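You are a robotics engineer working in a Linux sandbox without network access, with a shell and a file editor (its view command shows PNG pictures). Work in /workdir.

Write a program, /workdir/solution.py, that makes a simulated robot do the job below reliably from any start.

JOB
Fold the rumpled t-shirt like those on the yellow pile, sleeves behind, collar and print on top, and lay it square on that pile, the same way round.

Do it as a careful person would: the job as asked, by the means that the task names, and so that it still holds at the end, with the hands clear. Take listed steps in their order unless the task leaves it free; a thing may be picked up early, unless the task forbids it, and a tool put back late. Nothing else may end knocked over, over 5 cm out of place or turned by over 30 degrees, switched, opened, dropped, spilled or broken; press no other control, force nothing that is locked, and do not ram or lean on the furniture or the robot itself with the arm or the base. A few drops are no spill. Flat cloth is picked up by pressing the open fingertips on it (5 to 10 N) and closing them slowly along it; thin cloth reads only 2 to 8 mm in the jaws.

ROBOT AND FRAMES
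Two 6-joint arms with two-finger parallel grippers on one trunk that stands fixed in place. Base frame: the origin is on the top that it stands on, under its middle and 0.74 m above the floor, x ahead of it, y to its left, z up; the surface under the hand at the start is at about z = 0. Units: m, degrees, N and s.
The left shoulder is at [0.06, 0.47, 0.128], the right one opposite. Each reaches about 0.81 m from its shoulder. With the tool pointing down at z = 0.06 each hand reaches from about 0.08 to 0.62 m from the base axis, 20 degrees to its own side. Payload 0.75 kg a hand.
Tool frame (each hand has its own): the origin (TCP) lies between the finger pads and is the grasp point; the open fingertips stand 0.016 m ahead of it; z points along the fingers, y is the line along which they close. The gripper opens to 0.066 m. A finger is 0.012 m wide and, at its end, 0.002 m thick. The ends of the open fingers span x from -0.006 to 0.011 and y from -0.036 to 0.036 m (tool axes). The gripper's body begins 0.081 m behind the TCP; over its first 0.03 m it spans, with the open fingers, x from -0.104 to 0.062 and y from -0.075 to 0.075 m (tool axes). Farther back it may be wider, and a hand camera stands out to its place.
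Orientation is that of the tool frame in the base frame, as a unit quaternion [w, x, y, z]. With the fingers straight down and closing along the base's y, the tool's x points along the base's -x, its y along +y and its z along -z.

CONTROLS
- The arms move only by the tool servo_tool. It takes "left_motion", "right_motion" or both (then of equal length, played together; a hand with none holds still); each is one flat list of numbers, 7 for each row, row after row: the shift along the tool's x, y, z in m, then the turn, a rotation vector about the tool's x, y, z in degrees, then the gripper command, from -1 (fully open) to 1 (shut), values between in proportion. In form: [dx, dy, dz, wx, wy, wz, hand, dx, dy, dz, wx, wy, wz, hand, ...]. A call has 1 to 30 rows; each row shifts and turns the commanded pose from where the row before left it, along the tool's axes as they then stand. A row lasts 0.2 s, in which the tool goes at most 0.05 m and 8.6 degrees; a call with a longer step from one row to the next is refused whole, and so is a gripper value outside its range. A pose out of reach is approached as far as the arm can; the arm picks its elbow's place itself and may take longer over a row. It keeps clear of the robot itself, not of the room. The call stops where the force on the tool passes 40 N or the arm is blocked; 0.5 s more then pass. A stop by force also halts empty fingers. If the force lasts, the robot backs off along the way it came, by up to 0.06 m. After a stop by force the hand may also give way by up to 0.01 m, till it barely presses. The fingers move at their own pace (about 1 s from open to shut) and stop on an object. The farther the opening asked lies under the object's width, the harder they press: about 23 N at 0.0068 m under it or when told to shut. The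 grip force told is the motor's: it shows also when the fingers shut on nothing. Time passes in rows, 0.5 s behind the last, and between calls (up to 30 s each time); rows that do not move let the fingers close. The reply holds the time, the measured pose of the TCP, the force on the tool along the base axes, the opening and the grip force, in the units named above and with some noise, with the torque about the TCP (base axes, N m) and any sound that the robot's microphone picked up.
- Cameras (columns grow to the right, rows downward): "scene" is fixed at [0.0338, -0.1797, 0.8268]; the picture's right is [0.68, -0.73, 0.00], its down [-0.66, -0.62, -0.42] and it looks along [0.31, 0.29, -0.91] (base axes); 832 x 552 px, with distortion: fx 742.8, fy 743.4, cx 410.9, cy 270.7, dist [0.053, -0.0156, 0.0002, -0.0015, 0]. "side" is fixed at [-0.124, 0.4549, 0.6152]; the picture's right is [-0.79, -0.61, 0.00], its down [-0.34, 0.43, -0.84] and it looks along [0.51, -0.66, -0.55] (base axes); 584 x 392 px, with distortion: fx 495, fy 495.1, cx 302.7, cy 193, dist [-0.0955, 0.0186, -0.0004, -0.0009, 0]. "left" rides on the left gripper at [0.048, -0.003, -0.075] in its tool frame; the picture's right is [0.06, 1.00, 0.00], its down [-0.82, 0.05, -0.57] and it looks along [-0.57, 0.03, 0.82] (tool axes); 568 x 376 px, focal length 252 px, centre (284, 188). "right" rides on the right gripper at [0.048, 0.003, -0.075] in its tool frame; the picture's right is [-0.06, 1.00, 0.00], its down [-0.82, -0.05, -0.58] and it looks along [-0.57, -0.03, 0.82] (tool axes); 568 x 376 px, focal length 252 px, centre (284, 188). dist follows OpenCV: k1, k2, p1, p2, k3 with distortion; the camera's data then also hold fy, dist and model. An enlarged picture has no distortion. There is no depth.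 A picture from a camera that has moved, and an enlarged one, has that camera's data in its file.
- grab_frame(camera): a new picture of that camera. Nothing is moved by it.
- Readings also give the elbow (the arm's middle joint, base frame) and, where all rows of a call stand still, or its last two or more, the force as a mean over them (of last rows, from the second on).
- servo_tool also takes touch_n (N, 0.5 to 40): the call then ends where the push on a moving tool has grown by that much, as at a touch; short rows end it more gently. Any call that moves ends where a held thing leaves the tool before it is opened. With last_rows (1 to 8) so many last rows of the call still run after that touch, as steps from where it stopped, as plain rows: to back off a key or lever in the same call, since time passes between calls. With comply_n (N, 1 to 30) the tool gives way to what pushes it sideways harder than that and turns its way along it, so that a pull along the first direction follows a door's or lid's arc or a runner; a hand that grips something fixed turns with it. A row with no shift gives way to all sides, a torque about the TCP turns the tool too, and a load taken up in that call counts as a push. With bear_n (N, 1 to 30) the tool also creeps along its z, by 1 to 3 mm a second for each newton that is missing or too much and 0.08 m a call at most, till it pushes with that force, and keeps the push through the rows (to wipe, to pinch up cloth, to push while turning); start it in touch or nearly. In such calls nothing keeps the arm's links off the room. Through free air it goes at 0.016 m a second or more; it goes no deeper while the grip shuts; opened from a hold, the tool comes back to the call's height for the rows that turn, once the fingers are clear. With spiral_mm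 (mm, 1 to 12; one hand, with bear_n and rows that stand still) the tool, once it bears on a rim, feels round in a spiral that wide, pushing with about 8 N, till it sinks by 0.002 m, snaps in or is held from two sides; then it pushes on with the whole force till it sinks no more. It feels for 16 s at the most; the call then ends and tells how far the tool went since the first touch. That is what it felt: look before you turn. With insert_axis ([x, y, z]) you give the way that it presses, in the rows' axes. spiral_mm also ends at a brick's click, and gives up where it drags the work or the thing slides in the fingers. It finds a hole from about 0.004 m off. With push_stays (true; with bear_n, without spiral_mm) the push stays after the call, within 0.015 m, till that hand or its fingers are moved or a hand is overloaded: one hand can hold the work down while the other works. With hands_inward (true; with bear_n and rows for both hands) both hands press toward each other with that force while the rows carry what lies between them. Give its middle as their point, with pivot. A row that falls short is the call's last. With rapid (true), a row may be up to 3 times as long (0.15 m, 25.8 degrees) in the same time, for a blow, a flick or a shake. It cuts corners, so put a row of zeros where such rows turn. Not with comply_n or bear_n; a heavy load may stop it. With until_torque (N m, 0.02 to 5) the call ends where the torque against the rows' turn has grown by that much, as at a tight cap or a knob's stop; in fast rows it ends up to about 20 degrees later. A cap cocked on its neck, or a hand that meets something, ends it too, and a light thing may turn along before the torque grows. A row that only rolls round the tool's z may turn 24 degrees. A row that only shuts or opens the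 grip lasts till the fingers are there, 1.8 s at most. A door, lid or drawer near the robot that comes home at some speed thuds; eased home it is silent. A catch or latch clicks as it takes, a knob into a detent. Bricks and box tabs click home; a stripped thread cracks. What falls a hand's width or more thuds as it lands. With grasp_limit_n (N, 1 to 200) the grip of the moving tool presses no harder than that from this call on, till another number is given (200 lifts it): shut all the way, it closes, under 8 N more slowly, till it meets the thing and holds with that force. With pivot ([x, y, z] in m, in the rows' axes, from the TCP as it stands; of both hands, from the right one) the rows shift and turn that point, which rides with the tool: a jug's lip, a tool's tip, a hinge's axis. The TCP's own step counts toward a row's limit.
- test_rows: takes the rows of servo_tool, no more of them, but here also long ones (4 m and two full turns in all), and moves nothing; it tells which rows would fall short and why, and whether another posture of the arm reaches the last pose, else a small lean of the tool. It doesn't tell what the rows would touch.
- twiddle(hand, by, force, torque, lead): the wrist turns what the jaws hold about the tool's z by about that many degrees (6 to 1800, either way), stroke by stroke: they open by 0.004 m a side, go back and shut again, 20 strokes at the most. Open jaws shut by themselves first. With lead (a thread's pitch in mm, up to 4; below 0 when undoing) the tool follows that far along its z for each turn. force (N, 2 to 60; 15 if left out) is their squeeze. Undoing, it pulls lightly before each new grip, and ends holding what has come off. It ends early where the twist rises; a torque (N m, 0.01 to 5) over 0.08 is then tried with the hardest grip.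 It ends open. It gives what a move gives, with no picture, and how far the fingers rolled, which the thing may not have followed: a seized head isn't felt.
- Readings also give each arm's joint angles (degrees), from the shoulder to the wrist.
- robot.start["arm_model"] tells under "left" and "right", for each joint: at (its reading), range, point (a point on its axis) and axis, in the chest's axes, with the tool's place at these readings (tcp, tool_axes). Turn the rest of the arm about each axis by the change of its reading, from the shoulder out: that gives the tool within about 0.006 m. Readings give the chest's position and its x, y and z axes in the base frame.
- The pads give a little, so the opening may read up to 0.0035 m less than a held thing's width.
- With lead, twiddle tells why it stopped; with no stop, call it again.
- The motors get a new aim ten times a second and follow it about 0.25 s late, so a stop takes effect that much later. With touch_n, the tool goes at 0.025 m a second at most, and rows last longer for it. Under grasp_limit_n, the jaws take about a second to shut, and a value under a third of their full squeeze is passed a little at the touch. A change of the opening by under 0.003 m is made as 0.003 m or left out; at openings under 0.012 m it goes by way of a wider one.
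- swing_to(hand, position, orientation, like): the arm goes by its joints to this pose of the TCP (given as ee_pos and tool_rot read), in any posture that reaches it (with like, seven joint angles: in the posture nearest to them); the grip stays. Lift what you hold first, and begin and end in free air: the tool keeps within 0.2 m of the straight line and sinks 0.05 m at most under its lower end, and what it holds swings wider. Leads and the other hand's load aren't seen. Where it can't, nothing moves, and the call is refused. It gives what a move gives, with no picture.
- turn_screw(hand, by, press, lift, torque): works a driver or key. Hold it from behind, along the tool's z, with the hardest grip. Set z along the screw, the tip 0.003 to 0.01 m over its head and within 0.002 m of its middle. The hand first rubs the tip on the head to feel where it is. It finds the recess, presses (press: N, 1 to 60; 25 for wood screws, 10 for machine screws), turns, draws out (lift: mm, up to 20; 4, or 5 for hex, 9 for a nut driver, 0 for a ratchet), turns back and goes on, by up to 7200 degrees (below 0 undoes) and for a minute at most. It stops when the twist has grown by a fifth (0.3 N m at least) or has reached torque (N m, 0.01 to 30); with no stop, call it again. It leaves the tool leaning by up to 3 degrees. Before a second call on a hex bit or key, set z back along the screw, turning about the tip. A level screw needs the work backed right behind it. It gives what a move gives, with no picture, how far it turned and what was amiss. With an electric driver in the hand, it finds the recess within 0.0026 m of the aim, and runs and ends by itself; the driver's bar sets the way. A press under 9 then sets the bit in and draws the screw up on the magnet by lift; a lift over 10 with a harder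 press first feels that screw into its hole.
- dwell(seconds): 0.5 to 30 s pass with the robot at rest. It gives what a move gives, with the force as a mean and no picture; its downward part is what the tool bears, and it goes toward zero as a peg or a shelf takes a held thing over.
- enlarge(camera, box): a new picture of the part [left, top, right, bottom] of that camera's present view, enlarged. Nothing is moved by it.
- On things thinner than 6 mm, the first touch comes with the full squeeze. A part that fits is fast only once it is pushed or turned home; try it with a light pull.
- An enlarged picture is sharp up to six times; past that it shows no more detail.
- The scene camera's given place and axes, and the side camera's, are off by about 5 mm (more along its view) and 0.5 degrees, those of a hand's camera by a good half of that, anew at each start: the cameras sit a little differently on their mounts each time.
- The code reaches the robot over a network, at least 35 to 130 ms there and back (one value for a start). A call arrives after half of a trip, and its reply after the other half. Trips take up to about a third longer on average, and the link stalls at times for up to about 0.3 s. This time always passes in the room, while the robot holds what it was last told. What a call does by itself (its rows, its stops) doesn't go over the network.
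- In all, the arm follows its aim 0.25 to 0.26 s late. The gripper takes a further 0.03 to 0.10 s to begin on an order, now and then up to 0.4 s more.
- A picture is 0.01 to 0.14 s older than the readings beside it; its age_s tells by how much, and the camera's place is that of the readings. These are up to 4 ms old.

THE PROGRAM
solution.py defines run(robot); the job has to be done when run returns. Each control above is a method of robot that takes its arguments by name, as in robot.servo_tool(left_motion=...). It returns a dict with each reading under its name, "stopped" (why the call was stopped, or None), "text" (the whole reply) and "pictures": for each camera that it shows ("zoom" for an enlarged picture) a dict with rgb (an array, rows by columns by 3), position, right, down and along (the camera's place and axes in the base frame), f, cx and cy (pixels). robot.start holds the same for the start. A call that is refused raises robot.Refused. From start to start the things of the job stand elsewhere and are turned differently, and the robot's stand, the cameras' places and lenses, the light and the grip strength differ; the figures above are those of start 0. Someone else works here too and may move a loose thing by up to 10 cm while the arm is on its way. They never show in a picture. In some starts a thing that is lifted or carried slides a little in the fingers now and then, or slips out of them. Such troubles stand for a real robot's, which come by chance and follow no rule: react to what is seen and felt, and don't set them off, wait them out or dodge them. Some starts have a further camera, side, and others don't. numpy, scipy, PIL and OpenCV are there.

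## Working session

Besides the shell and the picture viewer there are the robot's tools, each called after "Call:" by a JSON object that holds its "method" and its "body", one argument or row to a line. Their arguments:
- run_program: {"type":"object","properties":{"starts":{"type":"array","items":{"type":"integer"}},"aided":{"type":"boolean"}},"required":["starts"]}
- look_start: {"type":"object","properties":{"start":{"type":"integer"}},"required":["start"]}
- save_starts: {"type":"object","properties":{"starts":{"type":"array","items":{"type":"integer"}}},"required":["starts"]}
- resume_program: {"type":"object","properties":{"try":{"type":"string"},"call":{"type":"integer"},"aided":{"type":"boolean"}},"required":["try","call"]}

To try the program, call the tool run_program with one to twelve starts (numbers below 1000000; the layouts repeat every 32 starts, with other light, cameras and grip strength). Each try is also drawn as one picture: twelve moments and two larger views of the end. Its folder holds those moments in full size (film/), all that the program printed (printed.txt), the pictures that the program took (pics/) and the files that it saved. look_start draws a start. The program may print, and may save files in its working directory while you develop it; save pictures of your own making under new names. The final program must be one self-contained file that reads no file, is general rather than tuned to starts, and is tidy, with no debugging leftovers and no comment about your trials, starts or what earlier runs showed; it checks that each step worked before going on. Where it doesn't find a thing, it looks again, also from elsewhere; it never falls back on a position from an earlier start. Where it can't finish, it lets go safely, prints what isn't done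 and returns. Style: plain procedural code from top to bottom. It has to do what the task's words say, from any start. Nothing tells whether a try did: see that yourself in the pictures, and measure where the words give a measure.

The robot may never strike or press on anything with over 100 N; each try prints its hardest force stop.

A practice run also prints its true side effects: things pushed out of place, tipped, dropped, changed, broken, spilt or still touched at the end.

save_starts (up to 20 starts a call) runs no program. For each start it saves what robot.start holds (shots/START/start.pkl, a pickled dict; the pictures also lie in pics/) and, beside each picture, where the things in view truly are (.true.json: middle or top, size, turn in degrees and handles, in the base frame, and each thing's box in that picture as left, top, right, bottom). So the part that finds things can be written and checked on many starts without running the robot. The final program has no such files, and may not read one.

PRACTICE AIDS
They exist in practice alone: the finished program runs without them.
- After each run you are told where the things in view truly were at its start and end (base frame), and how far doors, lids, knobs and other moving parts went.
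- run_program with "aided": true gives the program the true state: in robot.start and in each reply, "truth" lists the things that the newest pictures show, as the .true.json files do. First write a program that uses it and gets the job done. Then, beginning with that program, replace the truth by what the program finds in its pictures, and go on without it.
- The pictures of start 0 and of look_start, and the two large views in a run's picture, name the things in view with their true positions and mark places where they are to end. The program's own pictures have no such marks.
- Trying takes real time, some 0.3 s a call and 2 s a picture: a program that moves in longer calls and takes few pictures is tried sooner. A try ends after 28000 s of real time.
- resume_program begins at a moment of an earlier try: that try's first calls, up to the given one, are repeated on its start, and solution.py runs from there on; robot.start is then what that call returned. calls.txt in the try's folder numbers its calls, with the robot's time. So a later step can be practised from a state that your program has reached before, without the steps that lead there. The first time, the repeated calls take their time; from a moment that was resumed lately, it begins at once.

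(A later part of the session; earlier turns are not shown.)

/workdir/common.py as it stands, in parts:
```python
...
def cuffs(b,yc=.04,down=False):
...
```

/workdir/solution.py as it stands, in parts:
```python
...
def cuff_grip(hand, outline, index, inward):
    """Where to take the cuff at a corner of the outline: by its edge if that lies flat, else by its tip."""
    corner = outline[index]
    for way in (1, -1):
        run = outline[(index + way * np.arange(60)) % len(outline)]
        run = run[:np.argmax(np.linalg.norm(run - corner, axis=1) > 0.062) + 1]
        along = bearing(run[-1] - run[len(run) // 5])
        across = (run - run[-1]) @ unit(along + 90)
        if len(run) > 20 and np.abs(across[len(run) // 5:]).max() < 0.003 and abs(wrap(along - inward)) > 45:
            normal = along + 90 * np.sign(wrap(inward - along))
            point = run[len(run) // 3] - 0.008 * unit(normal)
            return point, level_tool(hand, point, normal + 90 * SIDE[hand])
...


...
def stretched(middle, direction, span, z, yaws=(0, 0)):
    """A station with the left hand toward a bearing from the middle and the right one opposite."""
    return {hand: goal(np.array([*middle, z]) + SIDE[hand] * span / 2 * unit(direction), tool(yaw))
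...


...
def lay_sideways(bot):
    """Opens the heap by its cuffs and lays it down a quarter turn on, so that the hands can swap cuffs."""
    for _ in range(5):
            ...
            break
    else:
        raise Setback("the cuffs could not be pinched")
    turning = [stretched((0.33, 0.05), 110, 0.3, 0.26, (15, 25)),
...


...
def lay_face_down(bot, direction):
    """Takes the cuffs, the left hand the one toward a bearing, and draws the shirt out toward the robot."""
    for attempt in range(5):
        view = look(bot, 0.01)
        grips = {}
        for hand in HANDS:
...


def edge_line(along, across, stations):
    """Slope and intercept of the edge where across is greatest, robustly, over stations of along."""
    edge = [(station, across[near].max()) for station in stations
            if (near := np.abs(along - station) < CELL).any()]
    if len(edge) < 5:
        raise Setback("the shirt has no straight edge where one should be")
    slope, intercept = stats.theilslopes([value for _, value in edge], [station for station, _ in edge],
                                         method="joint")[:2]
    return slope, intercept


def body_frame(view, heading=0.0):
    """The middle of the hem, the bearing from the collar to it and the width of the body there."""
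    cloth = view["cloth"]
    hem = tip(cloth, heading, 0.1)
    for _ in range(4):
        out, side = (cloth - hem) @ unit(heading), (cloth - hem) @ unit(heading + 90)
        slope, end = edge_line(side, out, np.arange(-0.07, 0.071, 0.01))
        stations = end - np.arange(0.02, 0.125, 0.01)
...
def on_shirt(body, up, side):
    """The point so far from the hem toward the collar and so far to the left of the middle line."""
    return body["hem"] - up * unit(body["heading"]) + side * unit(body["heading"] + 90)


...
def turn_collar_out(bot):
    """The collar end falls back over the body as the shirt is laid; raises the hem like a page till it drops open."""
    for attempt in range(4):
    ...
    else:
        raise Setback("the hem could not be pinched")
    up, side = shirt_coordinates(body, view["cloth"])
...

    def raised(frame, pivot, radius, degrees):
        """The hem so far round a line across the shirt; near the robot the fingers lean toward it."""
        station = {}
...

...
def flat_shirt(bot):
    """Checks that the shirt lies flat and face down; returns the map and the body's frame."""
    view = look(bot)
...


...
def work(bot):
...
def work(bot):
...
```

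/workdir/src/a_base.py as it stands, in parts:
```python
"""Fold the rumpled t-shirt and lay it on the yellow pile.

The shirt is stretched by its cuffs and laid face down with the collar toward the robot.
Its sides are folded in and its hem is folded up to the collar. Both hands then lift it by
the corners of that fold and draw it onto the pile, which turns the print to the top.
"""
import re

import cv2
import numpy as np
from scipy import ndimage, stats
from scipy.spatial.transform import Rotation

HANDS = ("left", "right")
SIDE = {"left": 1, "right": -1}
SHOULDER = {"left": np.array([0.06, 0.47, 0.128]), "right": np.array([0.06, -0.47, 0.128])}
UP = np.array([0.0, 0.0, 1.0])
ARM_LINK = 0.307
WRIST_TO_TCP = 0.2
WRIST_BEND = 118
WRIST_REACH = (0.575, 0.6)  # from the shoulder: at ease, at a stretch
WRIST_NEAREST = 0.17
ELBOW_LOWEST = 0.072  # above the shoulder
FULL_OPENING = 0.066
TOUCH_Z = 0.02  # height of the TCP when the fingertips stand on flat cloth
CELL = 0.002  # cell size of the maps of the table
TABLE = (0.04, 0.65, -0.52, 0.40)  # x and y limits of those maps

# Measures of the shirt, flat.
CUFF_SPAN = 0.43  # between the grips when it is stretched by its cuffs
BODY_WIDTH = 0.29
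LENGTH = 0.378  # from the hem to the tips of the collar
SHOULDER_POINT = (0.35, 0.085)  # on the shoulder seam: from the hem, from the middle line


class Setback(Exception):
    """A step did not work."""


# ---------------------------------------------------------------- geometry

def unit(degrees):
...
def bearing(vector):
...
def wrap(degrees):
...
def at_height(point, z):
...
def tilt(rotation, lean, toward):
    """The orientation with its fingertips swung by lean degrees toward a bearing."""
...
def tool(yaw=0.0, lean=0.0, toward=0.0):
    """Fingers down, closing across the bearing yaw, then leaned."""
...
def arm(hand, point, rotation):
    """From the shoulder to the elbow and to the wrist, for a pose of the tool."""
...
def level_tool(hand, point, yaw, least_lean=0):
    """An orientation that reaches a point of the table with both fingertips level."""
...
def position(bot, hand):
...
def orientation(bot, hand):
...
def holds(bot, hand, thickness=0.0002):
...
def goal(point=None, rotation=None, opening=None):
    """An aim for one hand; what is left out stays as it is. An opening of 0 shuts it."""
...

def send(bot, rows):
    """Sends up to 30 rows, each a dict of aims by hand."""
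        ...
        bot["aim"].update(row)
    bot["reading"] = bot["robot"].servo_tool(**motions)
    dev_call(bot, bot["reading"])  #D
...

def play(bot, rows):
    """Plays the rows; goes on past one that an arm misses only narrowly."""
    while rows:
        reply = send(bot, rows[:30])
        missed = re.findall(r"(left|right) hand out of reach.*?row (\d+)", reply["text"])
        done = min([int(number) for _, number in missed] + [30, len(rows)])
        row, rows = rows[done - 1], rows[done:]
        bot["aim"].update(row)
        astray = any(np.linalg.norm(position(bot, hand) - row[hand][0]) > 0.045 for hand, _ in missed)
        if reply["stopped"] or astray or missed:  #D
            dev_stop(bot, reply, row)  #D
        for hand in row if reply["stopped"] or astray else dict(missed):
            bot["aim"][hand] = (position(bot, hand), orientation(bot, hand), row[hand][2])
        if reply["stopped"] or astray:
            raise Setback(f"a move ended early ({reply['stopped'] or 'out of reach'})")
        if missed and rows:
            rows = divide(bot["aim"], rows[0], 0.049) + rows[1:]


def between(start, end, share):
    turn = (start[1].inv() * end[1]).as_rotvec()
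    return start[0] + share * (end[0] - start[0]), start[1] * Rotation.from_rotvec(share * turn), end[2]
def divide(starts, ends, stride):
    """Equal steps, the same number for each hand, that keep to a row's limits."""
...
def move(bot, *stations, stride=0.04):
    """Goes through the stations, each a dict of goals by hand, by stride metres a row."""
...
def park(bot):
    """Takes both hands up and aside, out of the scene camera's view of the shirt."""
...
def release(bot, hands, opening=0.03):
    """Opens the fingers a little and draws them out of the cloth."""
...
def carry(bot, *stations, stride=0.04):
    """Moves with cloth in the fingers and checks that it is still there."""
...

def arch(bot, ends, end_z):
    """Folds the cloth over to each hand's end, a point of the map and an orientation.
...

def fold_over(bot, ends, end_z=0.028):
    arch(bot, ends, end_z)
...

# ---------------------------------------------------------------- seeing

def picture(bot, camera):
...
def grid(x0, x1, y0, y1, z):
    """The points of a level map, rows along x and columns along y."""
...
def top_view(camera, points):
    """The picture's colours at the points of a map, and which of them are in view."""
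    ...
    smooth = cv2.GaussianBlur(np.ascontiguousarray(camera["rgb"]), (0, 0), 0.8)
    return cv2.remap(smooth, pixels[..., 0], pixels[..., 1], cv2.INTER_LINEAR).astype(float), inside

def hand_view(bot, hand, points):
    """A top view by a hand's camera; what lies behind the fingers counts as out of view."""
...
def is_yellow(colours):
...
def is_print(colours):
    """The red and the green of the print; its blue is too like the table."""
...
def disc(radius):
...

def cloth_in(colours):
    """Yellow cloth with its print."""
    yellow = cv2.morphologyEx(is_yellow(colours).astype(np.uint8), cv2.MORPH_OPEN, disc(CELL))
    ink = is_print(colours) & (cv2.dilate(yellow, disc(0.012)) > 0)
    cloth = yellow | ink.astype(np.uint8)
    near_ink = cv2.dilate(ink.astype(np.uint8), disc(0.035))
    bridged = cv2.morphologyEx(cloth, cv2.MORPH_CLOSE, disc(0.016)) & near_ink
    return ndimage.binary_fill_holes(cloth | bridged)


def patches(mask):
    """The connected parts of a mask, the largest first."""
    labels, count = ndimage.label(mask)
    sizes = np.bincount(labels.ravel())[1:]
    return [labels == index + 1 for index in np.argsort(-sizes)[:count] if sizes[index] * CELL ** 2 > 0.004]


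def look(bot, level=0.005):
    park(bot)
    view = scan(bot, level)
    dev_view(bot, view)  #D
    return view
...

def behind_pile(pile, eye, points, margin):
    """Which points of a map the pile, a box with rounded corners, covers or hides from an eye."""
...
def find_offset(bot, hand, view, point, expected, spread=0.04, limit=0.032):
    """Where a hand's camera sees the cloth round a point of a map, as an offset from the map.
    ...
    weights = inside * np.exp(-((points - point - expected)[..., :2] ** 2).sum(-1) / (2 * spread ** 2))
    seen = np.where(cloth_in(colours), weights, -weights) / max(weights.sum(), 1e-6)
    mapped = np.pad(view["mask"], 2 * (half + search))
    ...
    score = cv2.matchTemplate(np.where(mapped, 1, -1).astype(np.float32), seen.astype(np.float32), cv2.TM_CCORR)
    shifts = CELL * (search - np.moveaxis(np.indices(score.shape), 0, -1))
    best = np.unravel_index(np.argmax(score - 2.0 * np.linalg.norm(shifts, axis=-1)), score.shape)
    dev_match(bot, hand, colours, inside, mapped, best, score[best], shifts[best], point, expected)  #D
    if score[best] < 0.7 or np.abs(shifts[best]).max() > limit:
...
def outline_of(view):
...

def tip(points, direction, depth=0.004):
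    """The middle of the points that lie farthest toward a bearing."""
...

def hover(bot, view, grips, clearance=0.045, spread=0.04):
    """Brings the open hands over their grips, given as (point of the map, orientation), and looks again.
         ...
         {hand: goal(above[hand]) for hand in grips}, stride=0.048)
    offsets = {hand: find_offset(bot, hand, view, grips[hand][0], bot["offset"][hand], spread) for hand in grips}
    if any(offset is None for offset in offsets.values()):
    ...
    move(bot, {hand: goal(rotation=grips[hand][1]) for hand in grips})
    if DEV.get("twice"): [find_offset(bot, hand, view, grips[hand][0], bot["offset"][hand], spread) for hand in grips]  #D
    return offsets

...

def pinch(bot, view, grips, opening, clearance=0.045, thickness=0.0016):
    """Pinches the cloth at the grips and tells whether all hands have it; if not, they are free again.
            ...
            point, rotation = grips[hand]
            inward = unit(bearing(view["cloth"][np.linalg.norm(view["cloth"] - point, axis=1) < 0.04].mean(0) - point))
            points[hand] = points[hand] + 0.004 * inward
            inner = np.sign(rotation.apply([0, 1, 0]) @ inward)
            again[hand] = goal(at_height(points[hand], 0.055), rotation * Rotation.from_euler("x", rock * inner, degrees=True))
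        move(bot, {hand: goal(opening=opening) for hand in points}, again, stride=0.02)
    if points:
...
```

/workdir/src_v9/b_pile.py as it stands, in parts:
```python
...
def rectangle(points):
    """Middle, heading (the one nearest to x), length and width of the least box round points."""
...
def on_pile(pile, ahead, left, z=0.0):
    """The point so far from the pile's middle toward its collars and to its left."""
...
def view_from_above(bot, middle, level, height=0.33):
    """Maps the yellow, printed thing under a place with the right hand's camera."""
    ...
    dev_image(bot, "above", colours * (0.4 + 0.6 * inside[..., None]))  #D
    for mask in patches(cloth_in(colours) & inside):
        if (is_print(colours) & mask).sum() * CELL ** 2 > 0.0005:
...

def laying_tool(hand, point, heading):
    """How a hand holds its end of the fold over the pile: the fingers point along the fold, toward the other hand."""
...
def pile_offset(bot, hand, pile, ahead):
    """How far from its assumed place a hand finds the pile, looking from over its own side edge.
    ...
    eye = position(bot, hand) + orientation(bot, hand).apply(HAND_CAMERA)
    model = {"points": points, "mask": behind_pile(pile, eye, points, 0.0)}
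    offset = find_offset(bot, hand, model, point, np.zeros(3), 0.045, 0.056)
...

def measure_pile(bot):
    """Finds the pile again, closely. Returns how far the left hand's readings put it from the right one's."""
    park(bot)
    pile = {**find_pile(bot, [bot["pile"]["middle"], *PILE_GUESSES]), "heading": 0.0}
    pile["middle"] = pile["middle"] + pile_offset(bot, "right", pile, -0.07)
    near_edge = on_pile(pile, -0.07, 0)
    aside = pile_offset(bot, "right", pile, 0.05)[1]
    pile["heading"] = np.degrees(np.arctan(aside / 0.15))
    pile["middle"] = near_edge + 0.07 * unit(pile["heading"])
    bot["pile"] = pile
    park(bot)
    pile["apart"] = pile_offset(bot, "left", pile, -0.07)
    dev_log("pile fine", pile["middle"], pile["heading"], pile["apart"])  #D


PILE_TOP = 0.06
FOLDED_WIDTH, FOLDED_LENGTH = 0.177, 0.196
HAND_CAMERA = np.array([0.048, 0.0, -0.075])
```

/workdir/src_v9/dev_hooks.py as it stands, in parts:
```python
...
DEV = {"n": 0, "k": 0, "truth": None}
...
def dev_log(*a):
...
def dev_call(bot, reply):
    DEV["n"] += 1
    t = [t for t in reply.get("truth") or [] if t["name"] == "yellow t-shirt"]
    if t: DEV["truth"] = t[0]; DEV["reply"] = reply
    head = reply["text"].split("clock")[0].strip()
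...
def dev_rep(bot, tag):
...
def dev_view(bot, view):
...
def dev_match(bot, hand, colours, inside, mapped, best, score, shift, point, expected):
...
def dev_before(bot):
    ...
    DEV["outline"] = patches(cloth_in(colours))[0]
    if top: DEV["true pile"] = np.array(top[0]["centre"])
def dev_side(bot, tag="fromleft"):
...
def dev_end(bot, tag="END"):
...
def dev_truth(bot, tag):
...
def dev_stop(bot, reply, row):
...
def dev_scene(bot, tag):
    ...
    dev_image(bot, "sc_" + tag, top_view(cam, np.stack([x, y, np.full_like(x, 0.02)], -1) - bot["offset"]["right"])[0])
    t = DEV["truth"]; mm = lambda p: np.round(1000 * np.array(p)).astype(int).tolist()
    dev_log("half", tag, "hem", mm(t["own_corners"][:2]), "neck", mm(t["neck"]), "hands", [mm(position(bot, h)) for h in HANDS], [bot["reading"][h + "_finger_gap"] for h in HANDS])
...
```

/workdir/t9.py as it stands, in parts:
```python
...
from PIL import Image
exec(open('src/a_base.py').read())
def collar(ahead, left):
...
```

View /workdir/v/a.png

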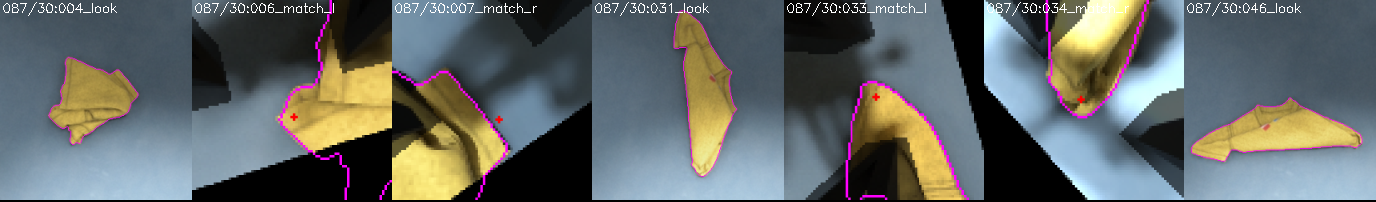

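```bash
cd /workdir && cp -r src src_v10 && python3 - <<'E'
import re
p='src/a_base.py'; s=open(p).read()
def sub(old,new,cnt=1):
    global s
    assert old in s, old
    s=s.replace(old,new) if cnt==0 else s.replace(old,new,cnt)
def block(a,b,new):
    global s
    i=s.index(a); j=s.index(b,i) if b else len(s)
    s=s[:i]+new+s[j:]
block('"""Fold the rumpled','class Setback','''"""Fold the rumpled t-shirt and lay it on the yellow pile.

The shirt is stretched by its cuffs and laid face down with the collar toward the robot.
Its sides are folded in and its hem is folded up to the shoulders. Both hands then lift it by
the corners of that fold and draw it onto the pile, which turns the print to the top.
"""
import re
from contextlib import suppress

import cv2
import numpy as np
from scipy import ndimage, stats
from scipy.spatial.transform import Rotation

HANDS = ("left", "right")
OTHER = {"left": "right", "right": "left"}
SIDE = {"left": 1, "right": -1}
UP = np.array([0.0, 0.0, 1.0])

# The robot.
SHOULDER = {"left": np.array([0.06, 0.47, 0.128]), "right": np.array([0.06, -0.47, 0.128])}
ARM_LINK = 0.307
WRIST_TO_TCP = 0.2
WRIST_BEND = 118
WRIST_REACH = (0.575, 0.6)  # from the shoulder: at ease, at a stretch
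WRIST_NEAREST = 0.17
ELBOW_LOWEST = 0.072  # above the shoulder
FULL_REACH = 0.787
FULL_OPENING = 0.066
HAND_CAMERA = np.array([0.048, 0.0, -0.075])
TOUCH_Z = 0.02  # height of the TCP when the fingertips stand on flat cloth

# Maps of the table.
CELL = 0.002
TABLE = (0.04, 0.65, -0.52, 0.40)  # x and y limits
PILE_LOOKOUTS = [np.array([x, y, 0.0]) for x, y in ((0.29, -0.32), (0.4, -0.25), (0.3, -0.45), (0.22, -0.15))]

# Shirts of this kind.
CUFF_SPAN = 0.43  # between the grips when one is stretched by its cuffs
BODY_WIDTH = 0.288
LENGTH = 0.378  # from the hem to the tips of the collar
FLAT_AREA = 0.116
COLLAR_WIDTH = 0.084  # between its tips
FOLDED_WIDTH, FOLDED_LENGTH = 0.177, 0.196
PILE_TOP = 0.06
LAST_HANG = 0.04  # so much of the folded shirt still rises to the fingers when it is laid


''')
sub('def send(bot, rows):','def send(bot, rows, **options):')
sub('servo_tool(**motions)','servo_tool(**motions, **options)')
block('def play(','def between(','''def play(bot, rows):
    """Plays the rows; goes on past one that an arm misses only narrowly."""
    while rows:
        bridge = divide(bot["aim"], rows[0], 0.049)[:-1]
        batch = (bridge + rows)[:30]
        reply = send(bot, batch)
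        missed = re.findall(r"(left|right) hand out of reach.*?row (\\d+)", reply["text"])
        done = min([int(number) for _, number in missed] + [len(batch)])
        bot["aim"].update(batch[done - 1])
        done = max(done - len(bridge), 1)
        row, rows = rows[done - 1], rows[done:]
        astray = any(np.linalg.norm(position(bot, hand) - row[hand][0]) > 0.055 for hand, _ in missed)
        if reply["stopped"] or astray or missed:  #D
            dev_stop(bot, reply, row)  #D
        for hand in row if reply["stopped"] or astray else dict(missed):
            bot["aim"][hand] = (position(bot, hand), orientation(bot, hand), row[hand][2])
        if reply["stopped"] or astray:
            raise Setback(f"a move ended early ({reply['stopped'] or 'out of reach'})")


''')
sub('''def arch(bot, ends, end_z):''','''def put_down(bot, places=None):
    """After a setback: lays what the hands still hold on the table, at places of the map or below them."""
    shut_hands = [hand for hand in HANDS if bot["aim"][hand][2] == 0]
    places = {hand: places[hand] + bot["offset"][hand] if places else bot["aim"][hand][0]
              for hand in shut_hands if holds(bot, hand)}
    with suppress(Setback):
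        if places:
            move(bot, {hand: goal(at_height(place, bot["aim"][hand][0][2])) for hand, place in places.items()},
                 {hand: goal(at_height(place, 0.04)) for hand, place in places.items()}, stride=0.03)
    with suppress(Setback):
        if shut_hands:
            release(bot, shut_hands)


def arch(bot, ends, end_z):''')
block('def fold_over(','# ------------------------------------------------------------'+'---- seeing','')
block('def cloth_in(','def patches(','''def cloth_in(colours):
    """Yellow cloth with its print and its glaring parts."""
    yellow = cv2.morphologyEx(is_yellow(colours).astype(np.uint8), cv2.MORPH_OPEN, disc(CELL))
    glare = (colours[..., :2].min(-1) > 246) & (colours[..., 2] < colours[..., 1] - 4)
    yellow = ndimage.binary_propagation(yellow > 0, mask=(yellow > 0) | glare).astype(np.uint8)
    ink = is_print(colours) & (cv2.dilate(yellow, disc(0.012)) > 0)
    cloth = yellow | ink.astype(np.uint8)
    near_ink = cv2.dilate(ink.astype(np.uint8), disc(0.035))
    bridged = cv2.morphologyEx(cloth, cv2.MORPH_CLOSE, disc(0.016)) & near_ink
    return ndimage.binary_fill_holes(cloth | bridged)


def area(mask):
    return mask.sum() * CELL ** 2


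def shows_print(view):
    return area(is_print(view["colours"]) & view["mask"]) > 0.0005


''')
block('def look(','def behind_pile(','''def cloth_map(points, colours, known, mask):
    return {"points": points, "colours": colours, "known": known, "mask": mask, "cloth": points[mask] * [1, 1, 0]}


def scan(bot, level):
    """Maps the shirt with a fixed camera, taking it to lie at that height."""
    points = grid(*TABLE, level)
    for name in ("scene", "scene", "side"):
        if name not in bot["cameras"]:
            continue
        camera = picture(bot, name)
        colours, inside = top_view(camera, points)
        hidden = behind_pile(bot["pile"], np.array(camera["position"]), points + bot["offset"]["right"], 0.025)
        found = patches(cloth_in(colours) & inside & ~hidden)
        if found:
            return {**cloth_map(points, colours, inside & ~hidden, found[0]), "unseen": ~inside & ~hidden}
    raise Setback("the shirt is not to be seen")


def look(bot, level=0.005):
    """Maps the shirt with the hands out of the way; a hand's camera adds what lies outside the fixed one's picture."""
    park(bot)
    view = scan(bot, level)
    points, colours, known, unseen = view["points"], view["colours"], view["known"], view["unseen"]
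    for _ in range(4):
        labels, count = ndimage.label(ndimage.binary_dilation(view["mask"], iterations=2) & unseen, np.ones((3, 3)))
        sizes = np.bincount(labels.ravel())[1:]
        if not count or sizes.max() < 16:
            break
        spot = points[labels == np.argmax(sizes) + 1].mean(0)
        hand = "left" if spot[1] > 0 else "right"
        outward = bearing(spot - SHOULDER[hand])
        above = at_height(spot + bot["offset"][hand] - 0.06 * unit(outward), 0.17)
        move(bot, {hand: goal(above, level_tool(hand, above, outward + 165 * SIDE[hand], 25))})
        offset = find_offset(bot, hand, view, spot, bot["offset"][hand], 0.09)
        closer, inside = hand_view(bot, hand, points + (bot["offset"][hand] if offset is None else offset))
        added = unseen & (inside | is_yellow(closer)) & (np.linalg.norm(points - spot, axis=-1) < 0.24)
        colours[added], known, unseen = closer[added], known | added, unseen & ~added
        view = cloth_map(points, colours, known, patches(cloth_in(colours) & known)[0])
        park(bot)
    dev_view(bot, view)  #D
    return view


''')
sub('''    return cv2.remap(smooth, pixels[..., 0], pixels[..., 1], cv2.INTER_LINEAR).astype(float), inside''','''    return cv2.remap(smooth, pixels[..., 0], pixels[..., 1], cv2.INTER_LINEAR) * inside[..., None] * 1.0, inside''')
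block('''    seen = np.where(cloth_in(colours), weights''','''    shifts = CELL''','''    seen = np.where(cloth_in(colours), weights, -weights).astype(np.float32)
    mapped = np.pad(np.where(view["mask"], 1, -1) * view["known"], 2 * (half + search)).astype(np.float32)
    row, column = middle + half + search
    mapped = mapped[row:row + 2 * (half + search) + 1, column:column + 2 * (half + search) + 1]
    compared = cv2.matchTemplate(np.abs(mapped), np.abs(seen), cv2.TM_CCORR)
    score = cv2.matchTemplate(mapped, seen, cv2.TM_CCORR) / np.maximum(compared, 0.3 * weights.sum() + 1e-6)
''')
sub("dev_match(bot, hand, colours, inside, mapped, best","dev_match(bot, hand, colours, inside, mapped > 0, best")
sub('''    if DEV.get("twice"): [find_offset(bot, hand, view, grips[hand][0], bot["offset"][hand], spread) for hand in grips]  #D
''','')
sub("def hover(bot, view, grips, clearance=0.045, spread=0.04):","def hover(bot, view, grips, clearance):")
sub('bot["offset"][hand], spread) for hand in grips}','bot["offset"][hand]) for hand in grips}')
sub("clearance=0.045, thickness=0.0016):","clearance=0.045, thickness=0.0013):")
sub('''            inward = unit(bearing(view["cloth"][np.linalg.norm(view["cloth"] - point, axis=1) < 0.04].mean(0) - point))
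''','''            around = view["cloth"][np.linalg.norm(view["cloth"] - point, axis=1) < 0.04]
            inward = unit(bearing(around.mean(0) - point))
''')
sub('''            inner = np.sign(rotation.apply([0, 1, 0]) @ inward)
            again[hand] = goal(at_height(points[hand], 0.055), rotation * Rotation.from_euler("x", rock * inner, degrees=True))
''','''            rocked = Rotation.from_euler("x", rock * np.sign(rotation.apply([0, 1, 0]) @ inward), degrees=True)
            again[hand] = goal(at_height(points[hand], 0.055), rotation * rocked)
''')
sub('''def tip(points, direction''','''def edge_line(along, across, stations):
    """Slope and intercept of the edge where across is greatest, robustly, over stations of along."""
    edge = [(station, across[near].max()) for station in stations if (near := np.abs(along - station) < CELL).any()]
    if len(edge) < 5:
        raise Setback("the shirt has no straight edge where one should be")
    slope, intercept = stats.theilslopes([value for _, value in edge], [station for station, _ in edge],
                                         method="joint")[:2]
    return slope, intercept


def farthest(values):
    """The greatest value over a part of the shirt that ought to be there."""
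    if not len(values):
        raise Setback("the shirt has lost its shape")
    return values.max()


def tip(points, direction''')
s=s.rstrip('\n')+'\n\n\n'
open(p,'w').write(s)

p='src/b_pile.py'; s=open(p).read()
block('''    for mask in patches(cloth_in(colours) & inside):''','def laying_tool(','''    views = [cloth_map(points, colours, inside, mask) for mask in patches(cloth_in(colours) & inside)]
    return next((view for view in views if shows_print(view)), None)


def find_pile(bot, lookouts):
    """Looks down from one place after another till the whole yellow pile is in view."""
    for middle in lookouts:
        for _ in range(3):
            view = view_from_above(bot, middle, PILE_TOP)
            if view is None:
                break
            pile = {**rectangle(view["cloth"]), "top": PILE_TOP, "seen from": middle}
            cut = (ndimage.binary_dilation(view["mask"]) & ~view["known"]).sum() * CELL
            dev_log("pile", pile["middle"], pile["heading"], pile["length"], pile["width"], cut)  #D
            if np.linalg.norm(pile["middle"] - middle) < 0.02 or cut < 0.02:
                if max(abs(pile["length"] - FOLDED_LENGTH), abs(pile["width"] - FOLDED_WIDTH)) < 0.06:
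                    return pile
                break
            middle = pile["middle"]
    raise Setback("the yellow pile is not to be seen")


''')
sub('''    model = {"points": points, "mask": behind_pile(pile, eye, points, 0.0)}''','''    model = {"points": points, "known": True, "mask": behind_pile(pile, eye, points, 0.0)}''')
block('def measure_pile(',None,'''def measure_pile(bot):
    """Finds the pile again, closely, as the right hand reads it; apart is how far the left one's readings differ."""
    for _ in range(3):
        park(bot)
        seen = find_pile(bot, [bot["pile"]["middle"], *PILE_LOOKOUTS])
        pile = {**seen, "heading": seen["heading"] if abs(seen["heading"]) > 10 else 0.0}
        with suppress(Setback):
            pile["middle"] = pile["middle"] + pile_offset(bot, "right", pile, -0.07)
            near_edge = on_pile(pile, -0.07, 0)
            pile["heading"] += np.degrees(np.arctan(pile_offset(bot, "right", pile, 0.05)[1] / 0.2))
            pile["middle"] = near_edge + 0.07 * unit(pile["heading"])
            park(bot)
            bot["pile"] = {**pile, "apart": pile_offset(bot, "left", pile, -0.07), "from above": seen}
            dev_log("pile fine", pile["middle"], pile["heading"], bot["pile"]["apart"])  #D
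            return
    bot["pile"] = {**seen, "apart": bot["offset"]["left"] - bot["offset"]["right"], "from above": seen}


''')
open(p,'w').write(s)
E
cat > src/c_spread.py <<'E'
# ---------------------------------------------------------------- spreading the shirt

def cuff_grip(hand, outline, index, inward):
    """Where to take the cuff at a corner of the outline: by its edge if that lies flat, else by its tip."""
    corner = outline[index]
    for way in (1, -1):
        run = outline[(index + way * np.arange(60)) % len(outline)]
        run = run[:np.argmax(np.linalg.norm(run - corner, axis=1) > 0.062) + 1]
        along = bearing(run[-1] - run[len(run) // 5])
        across = (run - run[-1]) @ unit(along + 90)
        if len(run) > 20 and np.abs(across[len(run) // 5:]).max() < 0.003 and abs(wrap(along - inward)) > 45:
            normal = along + 90 * np.sign(wrap(inward - along))
            point = run[len(run) // 3] - 0.008 * unit(normal)
            return point, level_tool(hand, point, normal + 90 * SIDE[hand])
    point = corner + 0.012 * unit(inward)
    return point, level_tool(hand, point, inward + 90 * SIDE[hand])


def cuff_ends(view, toward):
    """The outline and the ends of its longest extent, which are likely to be the cuffs; the first lies toward a bearing.

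    A shirt that lies open is longer along its diagonals, so there only extents across the table count.
    """
    outline = outline_of(view)
    spans = outline[:, None] - outline[None]
    length = np.linalg.norm(spans, axis=-1)
    lies_open = area(view["mask"]) > 0.75 * FLAT_AREA
    allowed = spans @ unit(90) > 0.95 * length if lies_open else spans @ unit(toward) > 0
    first, second = np.unravel_index(np.argmax(length * allowed), length.shape)
    return outline, first, second, bearing(outline[first] - outline[second])


def stretched(middle, direction, span, z, yaws=(0, 0)):
    """A station with the left hand toward a bearing from the middle and the right one opposite."""
    return {hand: goal(np.array([*middle, z]) + SIDE[hand] * span / 2 * unit(direction), tool(yaw))
            for hand, yaw in zip(HANDS, yaws)}


def lifted(bot, z):
    return {hand: goal(at_height(bot["aim"][hand][0], z)) for hand in HANDS}


def lay_sideways(bot):
    """Opens the heap by its cuffs and lays it down a quarter turn on, so that the hands can swap cuffs."""
    for _ in range(5):
        view = look(bot, 0.012)
        outline, left, right, across = cuff_ends(view, 105)
        grips = {"left": cuff_grip("left", outline, left, across + 180),
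                 "right": cuff_grip("right", outline, right, across)}
        if pinch(bot, view, grips, 0.05, clearance=0.06):
            break
    else:
        raise Setback("the cuffs could not be pinched")
    turning = [stretched((0.33, 0.05), 110, 0.3, 0.26, (15, 25)),
               stretched((0.34, 0.04), 120, CUFF_SPAN, 0.31, (20, 30)),
               stretched((0.345, 0.09), 150, 0.41, 0.33, (35, 45)),
               stretched((0.345, 0.12), 165, 0.40, 0.30, (45, 50))]
    # Going back over the table at the end unrolls the collar end, which hangs ahead of the body.
    laying = [stretched((0.35, y), 180, 0.40, z, (45, 45)) for y, z in
              ((0.02, 0.20), (-0.10, 0.13), (-0.10, 0.08), (-0.06, 0.045), (0.0, 0.03), (0.02, 0.03))]
    carry(bot, lifted(bot, 0.1), *turning, *laying)
    release(bot, HANDS)


def shake(bot):
    """Shakes out the shirt that hangs between the hands."""
    rows = [{hand: (point + [shift, 0, 0], rotation, 0) for hand, (point, rotation, _) in bot["aim"].items()}
            for shift in (-0.09, -0.09, 0, 0) * 4]
    if send(bot, rows, rapid=True)["stopped"]:
        bot["aim"] = {hand: (position(bot, hand), orientation(bot, hand), 0) for hand in HANDS}


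def work_place(pile):
    """Where the shirt is to be spread: its sleeve clear of the pile, its hem in reach of both hands."""
    y = max(0.02, pile["middle"][1] + 0.375)
    heading = -np.interp(y, (0.06, 0.12), (0, 4))  # else the right forearm is in the left hand's way
    return {"hem": np.array([0.23, y, 0.0]) + 0.305 * unit(heading), "heading": heading}


def lay_face_down(bot, direction=None, twist=0):
    """Takes the cuffs, the left hand the one toward a bearing, and draws the shirt out toward the robot.

    Without a bearing the shirt is tangled: the cuffs are looked for, askew by twist, and it is shaken too.
    """
    tangled = direction is None
    for attempt in range(5):
        view = look(bot, 0.01)
        if tangled:
            direction = cuff_ends(view, 60)[3]
        grips = {}
        for hand in HANDS:
            outward = direction + 90 - (90 - twist) * SIDE[hand]
            point = tip(view["cloth"], outward, 0.01) - (0.008 + 0.003 * attempt) * unit(outward)
            grips[hand] = (point, level_tool(hand, point, direction / 2 - 45))
        if pinch(bot, view, grips, 0.04):
            break
    else:
        raise Setback("the cuffs could not be pinched")
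    turning = [stretched((0.35, 0.03), 25, 0.40, 0.26, (-35, -35)),
               stretched((0.40, 0.04), 62, 0.41, 0.345, (-15, -15))]
    carry(bot, lifted(bot, 0.1), *(turning if direction < 45 else []))
    if tangled:
        carry(bot, stretched((0.42, 0.04), 90, 0.40, 0.345))
        shake(bot)
    carry(bot, stretched((0.48, 0.04), 80, CUFF_SPAN, 0.345))
    span = np.linalg.norm(position(bot, "left") - position(bot, "right"))
    span = CUFF_SPAN if span > CUFF_SPAN - 0.012 else span  # taut cloth holds the hands back
    place = work_place(bot["pile"])
    laying = [stretched(on_shirt(place, up, 0)[:2], place["heading"] + 90, span, z, [place["heading"]] * 2)
              for up, z in ((-0.045, 0.345), (-0.035, 0.30), (0.025, 0.25), (0.115, 0.17), (0.23, 0.07), (0.305, 0.03))]
    carry(bot, *laying)
    release(bot, HANDS)


def body_frame(view):
    """The middle of the hem and the bearing from the collar to it, of a shirt whose body lies open."""
    cloth, heading = view["cloth"], 0.0
    hem = tip(cloth, heading, 0.1)
    for _ in range(4):
        out, side = (cloth - hem) @ unit(heading), (cloth - hem) @ unit(heading + 90)
        slope, end = edge_line(side, out, np.arange(-0.07, 0.071, 0.01))
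        stations = end - np.arange(0.02, 0.125, 0.01)
        left, right = edge_line(out, side, stations), edge_line(out, -side, stations)
        left_edge, right_edge = np.polyval(left, end - 0.04), -np.polyval(right, end - 0.04)
        hem = hem + end * unit(heading) + (left_edge + right_edge) / 2 * unit(heading + 90)
        heading += np.degrees(np.arctan((left[0] - right[0]) / 4 - slope / 2))
    dev_log("body", hem, heading, left_edge - right_edge, area(view["mask"]))  #D
    if abs(heading) > 25 or abs(left_edge - right_edge - BODY_WIDTH) > 0.055:
        raise Setback("the shirt has not come open")
    return {"hem": hem, "heading": heading}


def on_shirt(body, up, side):
    """The point so far from the hem toward the collar and so far to the left of the middle line."""
    return body["hem"] - up * unit(body["heading"]) + side * unit(body["heading"] + 90)


def shirt_coordinates(body, points):
    offsets = points - body["hem"]
    return -offsets @ unit(body["heading"]), offsets @ unit(body["heading"] + 90)


def hem_points(view, body, inset, bite):
    """For each hand the point so far inside its end of the hem."""
    up, side = shirt_coordinates(body, view["cloth"])
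    points = {}
    for hand in HANDS:
        across = SIDE[hand] * (farthest(SIDE[hand] * side[up < 0.03]) - inset)
        points[hand] = on_shirt(body, bite - farthest(-up[np.abs(side - across) < 0.007]), across)
    return points


def turn_collar_out(bot):
    """The collar end falls back over the body as the shirt is laid; raises the hem like a page till it drops open."""
    for attempt in range(4):
        view = look(bot)
        body = body_frame(view)
        grips = {hand: (point, level_tool(hand, point, body["heading"] + 85 * SIDE[hand], 18))
                 for hand, point in hem_points(view, body, 0.016, 0.004 + 0.003 * attempt).items()}
        if pinch(bot, view, grips, 0.032):
            break
    else:
        raise Setback("the hem could not be pinched")
    up, side = shirt_coordinates(body, view["cloth"])
    crease = min(farthest(up[np.abs(side) < 0.1]), 0.32)
    dev_log("crease", crease)  #D

    def raised(frame, pivot, radius, degrees):
        """The hem so far round a line across the shirt; near the robot the fingers lean toward it."""
        station = {}
        for hand, (point, _) in grips.items():
            spot = on_shirt(frame, pivot - radius * np.cos(np.radians(degrees)), shirt_coordinates(body, point)[1])
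            spot = at_height(spot + bot["offset"][hand], max(0.028, 0.01 + radius * np.sin(np.radians(degrees))))
            yaw = frame["heading"] + 85 * SIDE[hand]
            low, high = (spot, tool(yaw, 18, yaw + 180), 0), (spot, tool(60 * SIDE[hand], 30, 180), 0)
            station[hand] = goal(*between(low, high, np.clip((degrees - 30) / 80, 0, 1))[:2])
        return station

    place = work_place(bot["pile"])
    carry(bot, *[raised(body, crease, crease - 0.012, degrees) for degrees in np.linspace(15, 113, 6)])
    carry(bot, *[raised(body, crease, crease - 0.012, degrees) for degrees in (90, 70)],
          *[raised(place, crease + lag, crease, degrees) for lag, degrees in ((0.035, 50), (0.015, 25), (0.005, 0))],
          stride=0.03)
    release(bot, HANDS, 0.022)


def flat_shirt(bot, slack):
    """Checks that the shirt lies flat and face down; returns the map and the body's frame."""
    view = look(bot)
    if shows_print(view):
        raise Setback("the shirt lies face up")
    body = body_frame(view)
    up, side = shirt_coordinates(body, view["cloth"])
    shoulders = [farthest(up[np.abs(side - sign * 0.06) < 0.03]) for sign in (1, -1)]
    sleeves = min(farthest(side), farthest(-side))
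    dev_log("flat", body, shoulders, side.min(), side.max(), area(view["mask"]))  #D
    if (min(shoulders) < (1 - slack) * LENGTH or area(view["mask"]) < (1 - 1.3 * slack) * FLAT_AREA
            or sleeves < (1 - 2 * slack) * CUFF_SPAN / 2):
        raise Setback("the shirt does not lie flat")
    return view, body


def spread(bot):
    """Lays the shirt out flat and face down, the collar toward the robot; starts over where that fails."""
    face_up = True
    for attempt in range(6):
        try:
            if face_up:
                lay_sideways(bot)
                lay_face_down(bot, 0)
            elif area(view["mask"]) > 0.65 * FLAT_AREA and np.ptp(view["cloth"][:, 1]) > 0.8 * CUFF_SPAN:
                lay_face_down(bot, 90)
            else:
                lay_face_down(bot, twist=(0, 0, 25, -25, 0, 0)[attempt])
            turn_collar_out(bot)
            return flat_shirt(bot, 0.065 + 0.012 * attempt)
        except Setback as setback:
            print(f"Spreading the shirt again: {setback}.")
            put_down(bot, {hand: np.array([0.3, 0.05 + 0.2 * SIDE[hand], 0.0]) for hand in HANDS}
                     if max(position(bot, hand)[2] for hand in HANDS) > 0.12 else None)
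            view = look(bot)
            face_up = shows_print(view)
    raise Setback("it could not be spread out flat")


E
cat > src/d_fold.py <<'E'
# ---------------------------------------------------------------- folding

def follow(body, old, new):
    """The body's frame moved along with the part of the outline that two maps share."""
    distance = ndimage.distance_transform_edt(~(new["mask"] ^ ndimage.binary_erosion(new["mask"])))
    nearness = np.pad(np.exp(-0.5 * (distance / 2) ** 2), 60).astype(np.float32)
    outline, best = outline_of(old) - body["hem"], (-1, None, None)
    for turn in sorted(np.arange(-20, 20.1, 1.0), key=abs):
        turned = Rotation.from_euler("z", turn, degrees=True).apply(outline) + body["hem"]
        cells = np.round((turned - new["points"][0, 0])[:, :2] / CELL).astype(int)
        corner = cells.min(0)
        stamp = np.zeros(np.ptp(cells, axis=0) + 1, np.float32)
        stamp[tuple((cells - corner).T)] = 1 / len(cells)
        _, score, _, (column, row) = cv2.minMaxLoc(cv2.matchTemplate(nearness, stamp, cv2.TM_CCORR))
        if score > best[0] + 0.01:
            best = (score, turn, CELL * np.append(np.array([row, column]) - 60 - corner, 0))
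    dev_log("follow", *best)  #D
    if best[0] < 0.25:
        raise Setback("the shirt has lost its shape")
    return {"hem": body["hem"] + best[2], "heading": body["heading"] + best[1]}


def side_grips(bot, hand, view, body):
    """Grips on what still sticks out on a hand's side: the hem's corner for that hand, the cuff for the other one."""
    sign, other = SIDE[hand], OTHER[hand]
    outward = body["heading"] + 90 * sign
    up, side = shirt_coordinates(body, view["cloth"])
    grips = {}
    if farthest(sign * side[up < 0.12]) > 0.12:
        level = up[np.argmax(sign * side - 1.5 * up)] + 0.012
        corner = on_shirt(body, level, sign * (farthest(sign * side[np.abs(up - level) < 0.004]) - 0.004))
        grips[hand] = (corner, level_tool(hand, corner, body["heading"] - 25 * sign))
    if farthest(sign * side[up > 0.2]) > 0.13:
        near = np.linalg.norm((view["cloth"] + bot["offset"][other] - SHOULDER[other])[:, :2], axis=1) < 0.715
        cuff = tip(view["cloth"][near & (up > 0.19)], outward, 0.012) - 0.01 * unit(outward)
        grips[other] = (cuff, level_tool(other, cuff, outward + 180 + 10 * sign, 20))
    return grips


def fold_side(bot, hand, grips, body, place):
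    """Draws the shirt by the grips to a place and folds the side next to a hand in over the back."""
    sign = SIDE[hand]
    lifts, draws, ends = {}, {}, {}
    for taker, (point, rotation) in grips.items():
        z, slack, fold = (0.045, 0.008, 0.093) if taker == hand else (0.11, 0.02, 0.105)
        up, side = shirt_coordinates(body, point)
        lifts[taker] = goal(at_height(on_shirt(body, up, side - sign * slack) + bot["offset"][taker], min(z, 0.06)))
        draws[taker] = goal(at_height(on_shirt(place, up, side - sign * slack) + bot["offset"][taker], z))
        if taker == hand:
            rotation = tool(place["heading"] - 25 * sign, 25, place["heading"] + 90 * sign)
        ends[taker] = (on_shirt(place, up, 2 * sign * fold - side), rotation)
    dev_log("side", hand, body, place, [shirt_coordinates(body, grips[h][0]) for h in grips])  #D
    fallback = {taker: point for taker, (point, _) in grips.items()}
    try:
        carry(bot, lifts, draws, stride=0.025)
        fallback = {taker: point for taker, (point, _) in ends.items()}
        arch(bot, ends, 0.03)
        release(bot, ends, 0.022)
    except Setback as setback:
        print(f"Folding the side again: {setback}.")
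        put_down(bot, fallback)


def fold_sides(bot, view, body):
    """Folds the right side in, with the shirt drawn over to where the right hand reaches the left cuff; then the left."""
    for hand, y in (("right", -0.012), ("left", bot["pile"]["middle"][1] + 0.305)):
        for _ in range(5):
            grips = side_grips(bot, hand, view, body)
            if not grips:
                break
            place = {"hem": np.array([0.535, y, 0.0]) - bot["offset"]["right"], "heading": 0.0}
            if len(grips) < 2 or (hand == "left" and on_shirt(body, 0.25, 0)[1] > place["hem"][1] - 0.015):
                place = body
            if pinch(bot, view, grips, 0.032):
                fold_side(bot, hand, grips, body, place)
            old, view = view, look(bot)
            body = follow(body, old, view)
            dev_log("body now", body)  #D
        else:
            if side_grips(bot, hand, view, body):
                raise Setback(f"its {hand} side could not be folded in")
    up, side = shirt_coordinates(body, view["cloth"])  #D
    dev_log("strip", *[[side[np.abs(up - u) < 0.005].max(), side[np.abs(up - u) < 0.005].min()] for u in (0.02, 0.1, 0.2, 0.3)], up.min(), up.max())  #D
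    return view, body


def strip_frame(view, body):
    """The frame of the shirt with its sides folded in, measured from the tips of its collar."""
    up, side = shirt_coordinates(body, view["cloth"])
    end = farthest(up[np.abs(side) < 0.08])
    stations = end - np.arange(0.04, 0.29, 0.01)
    slope, middle = np.subtract(edge_line(up, side, stations), edge_line(up, -side, stations)) / 2
    return {"hem": on_shirt(body, end, middle + slope * end), "heading": body["heading"] - np.degrees(np.arctan(slope))}


def lay_hem_on_shoulders(bot, body):
    """Draws the shirt straight by its hem and folds it over; on the way down it looks at the fold and sets it right."""
    draw = np.clip(0.575 - (body["hem"] + bot["offset"]["right"])[0], 0.01, 0.06)
    carry(bot, {hand: goal(at_height(bot["aim"][hand][0] + draw * unit(body["heading"]), 0.035)) for hand in HANDS},
          stride=0.02)
    strip = strip_frame(scan(bot, 0.012), body)
    span = (bot["aim"]["left"][0] - bot["offset"]["left"] - bot["aim"]["right"][0] + bot["offset"]["right"])[1] + 0.004
    dev_log("half frame", strip, span)  #D

    def ends(short, slant):
        """Where the grips are with the hem so short of the collar's tips, allowing for a slant of the fold."""
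        aims = {}
        for hand, lean in (("left", 24), ("right", 30)):  # the left forearm stands steeper here
            across = SIDE[hand] * span / 2
            end = on_shirt(strip, 2 * slant * across - short, across)
            rotation = level_tool(hand, end, strip["heading"] - 88 * SIDE[hand], lean)
            aims[hand] = (end, tilt(rotation, 28, strip["heading"]))
        return aims

    arch(bot, ends(0.08, 0), 0.085)
    up, side = shirt_coordinates(strip, scan(bot, 0.03)["cloth"])
    slant, fold = edge_line(side, -up, np.arange(-0.06, 0.061, 0.01))
    dev_log("half slant", np.degrees(slant), fold)  #D
    short = 0.03 + np.clip(2 * (FOLDED_LENGTH + 0.011 - fold), -0.035, 0.03)  # the fold moves half as far as the hem
    carry(bot, {hand: goal(at_height(end + bot["offset"][hand], 0.035), rotation)
                for hand, (end, rotation) in ends(short, np.clip(slant, -0.2, 0.2)).items()}, stride=0.02)
    release(bot, HANDS, 0.022)


def fold_in_half(bot, view, body):
    for attempt in range(5):
        points = hem_points(view, body, 0.018, 0.007 + 0.002 * attempt)
        grips = {hand: (point, level_tool(hand, point, body["heading"] - 88 * SIDE[hand], 35))
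                 for hand, point in points.items()}
        if pinch(bot, view, grips, 0.034, thickness=0.002):
            try:
                return lay_hem_on_shoulders(bot, body)
            except Setback as setback:
                print(f"Folding it in half again: {setback}.")
                put_down(bot, {hand: point + 0.03 * unit(body["heading"]) for hand, point in points.items()})
        old, view = view, look(bot)
        body = follow(body, old, view)
    raise Setback("its hem could not be folded up")


E
cat > src/e_lay.py <<'E'
# ---------------------------------------------------------------- laying it on the pile

def hang(bot, heading, steps):
    """Raises the held fold by steps, each so far toward a bearing and to a height."""
    carry(bot, *[{hand: goal(at_height(bot["aim"][hand][0], z) + ahead * unit(heading)) for hand in HANDS}
                 for ahead, z in steps], stride=0.025)


def take_by_the_fold(bot):
    """Lifts the folded shirt by a deep bite at both ends of its fold, which keeps the sides folded in."""
    for _ in range(4):
        view = look(bot, 0.012)
        box = rectangle(view["cloth"])
        dev_log("packet", box["heading"], box["length"], box["width"], area(view["mask"]) / box["length"] / box["width"])  #D
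        dev_truth(bot, "packet")  #D
        if max(abs(box["length"] - FOLDED_LENGTH), abs(box["width"] - FOLDED_WIDTH)) > 0.07:
            raise Setback("it has come unfolded")
        way = -1 if shows_print(view) else 1  # face up, the fold is the near edge
        out = way * (view["cloth"] - box["middle"]) @ unit(box["heading"])
        side = (view["cloth"] - box["middle"]) @ unit(box["heading"] + 90)
        slope, end = edge_line(side, out, np.arange(-0.06, 0.061, 0.01))
        heading = box["heading"] - way * np.degrees(np.arctan(slope))
        inward = heading + 90 + 90 * way
        grips = {}
        for hand in HANDS:
            across = SIDE[hand] * (farthest(SIDE[hand] * side[np.abs(out - end + 0.025) < 0.012]) - 0.022)
            point = on_pile(box, way * (end + slope * across - 0.022), across)
            grips[hand] = (point, tilt(level_tool(hand, point, heading - 90 * SIDE[hand], 32), 28, inward))
        if pinch(bot, view, grips, 0.062, clearance=0.055, thickness=0.0055):
            hang(bot, inward, ((0.005, 0.07), (0.05, 0.14), (0.09, 0.19), (0.07, 0.29)))
            return {"span": np.linalg.norm(grips["left"][0] - grips["right"][0]) + 0.006,
                    "length": box["length"], "twist": 0.0}
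    raise Setback("the folded shirt could not be pinched")


def draped(place, load, hanging, skew):
    """Where the two grips are while so much of the folded shirt still hangs over its place.

    With a skew it rises along a slanted line, which brings both grips toward the left arm.
    The load's twist makes up for one side hanging shorter than the other.
    """
    drop, ahead = load["length"] - 0.013, unit(place["heading"] + skew)
    foot = on_pile(place, min(hanging, drop) - drop + 0.018 + FOLDED_LENGTH / 2, 0, place["top"] + 0.005)
    line = unit(place["heading"] + 90 + skew)
    rise, slope = (np.radians(np.interp(hanging, (LAST_HANG, 0.1, drop), degrees))
                   for degrees in ((55, 72, 90), (10, 60, 90)))
    upward, along = (np.sin(angle) * UP - np.cos(angle) * ahead for angle in (rise, slope))
    sine, cosine = np.sin(np.radians(skew)), np.cos(np.radians(skew))
    middle = foot + hanging * (sine * line + cosine * upward)
    half = load["span"] / 2 * (cosine * line - sine * upward - load["twist"] * along)
    return {"left": middle + half, "right": middle - half}


def track(bot, grips, heading, stride):
    """Carries the cloth to the grips, aiming ahead by as much as the hands now trail."""
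    station = {}
    for hand, point in grips.items():
        aim = point - np.clip(position(bot, hand) - bot["aim"][hand][0], -0.025, 0.025)
        reach = aim - SHOULDER[hand]
        aim = SHOULDER[hand] + reach * min(FULL_REACH / np.linalg.norm(reach), 1)
        station[hand] = goal(aim, laying_tool(hand, aim, heading))
    carry(bot, station, stride=stride)


def drape(bot, place, load, offsets):
    """Lets the hanging shirt down on a place, from its far edge toward the robot, and draws it taut."""
    drop = load["length"] - 0.013
    last = draped(place, load, LAST_HANG, 0)["left"] + offsets["left"]
    short = max(np.linalg.norm(last - SHOULDER["left"]) - FULL_REACH, 0) * 1.05 * unit(90)
    for hanging in (drop + 0.04, drop + 0.02, *np.linspace(drop, LAST_HANG, 6)):
        for skew in np.arange(0, 30, 0.5):
            grips = {hand: point + short + offsets[hand] for hand, point in draped(place, load, hanging, skew).items()}
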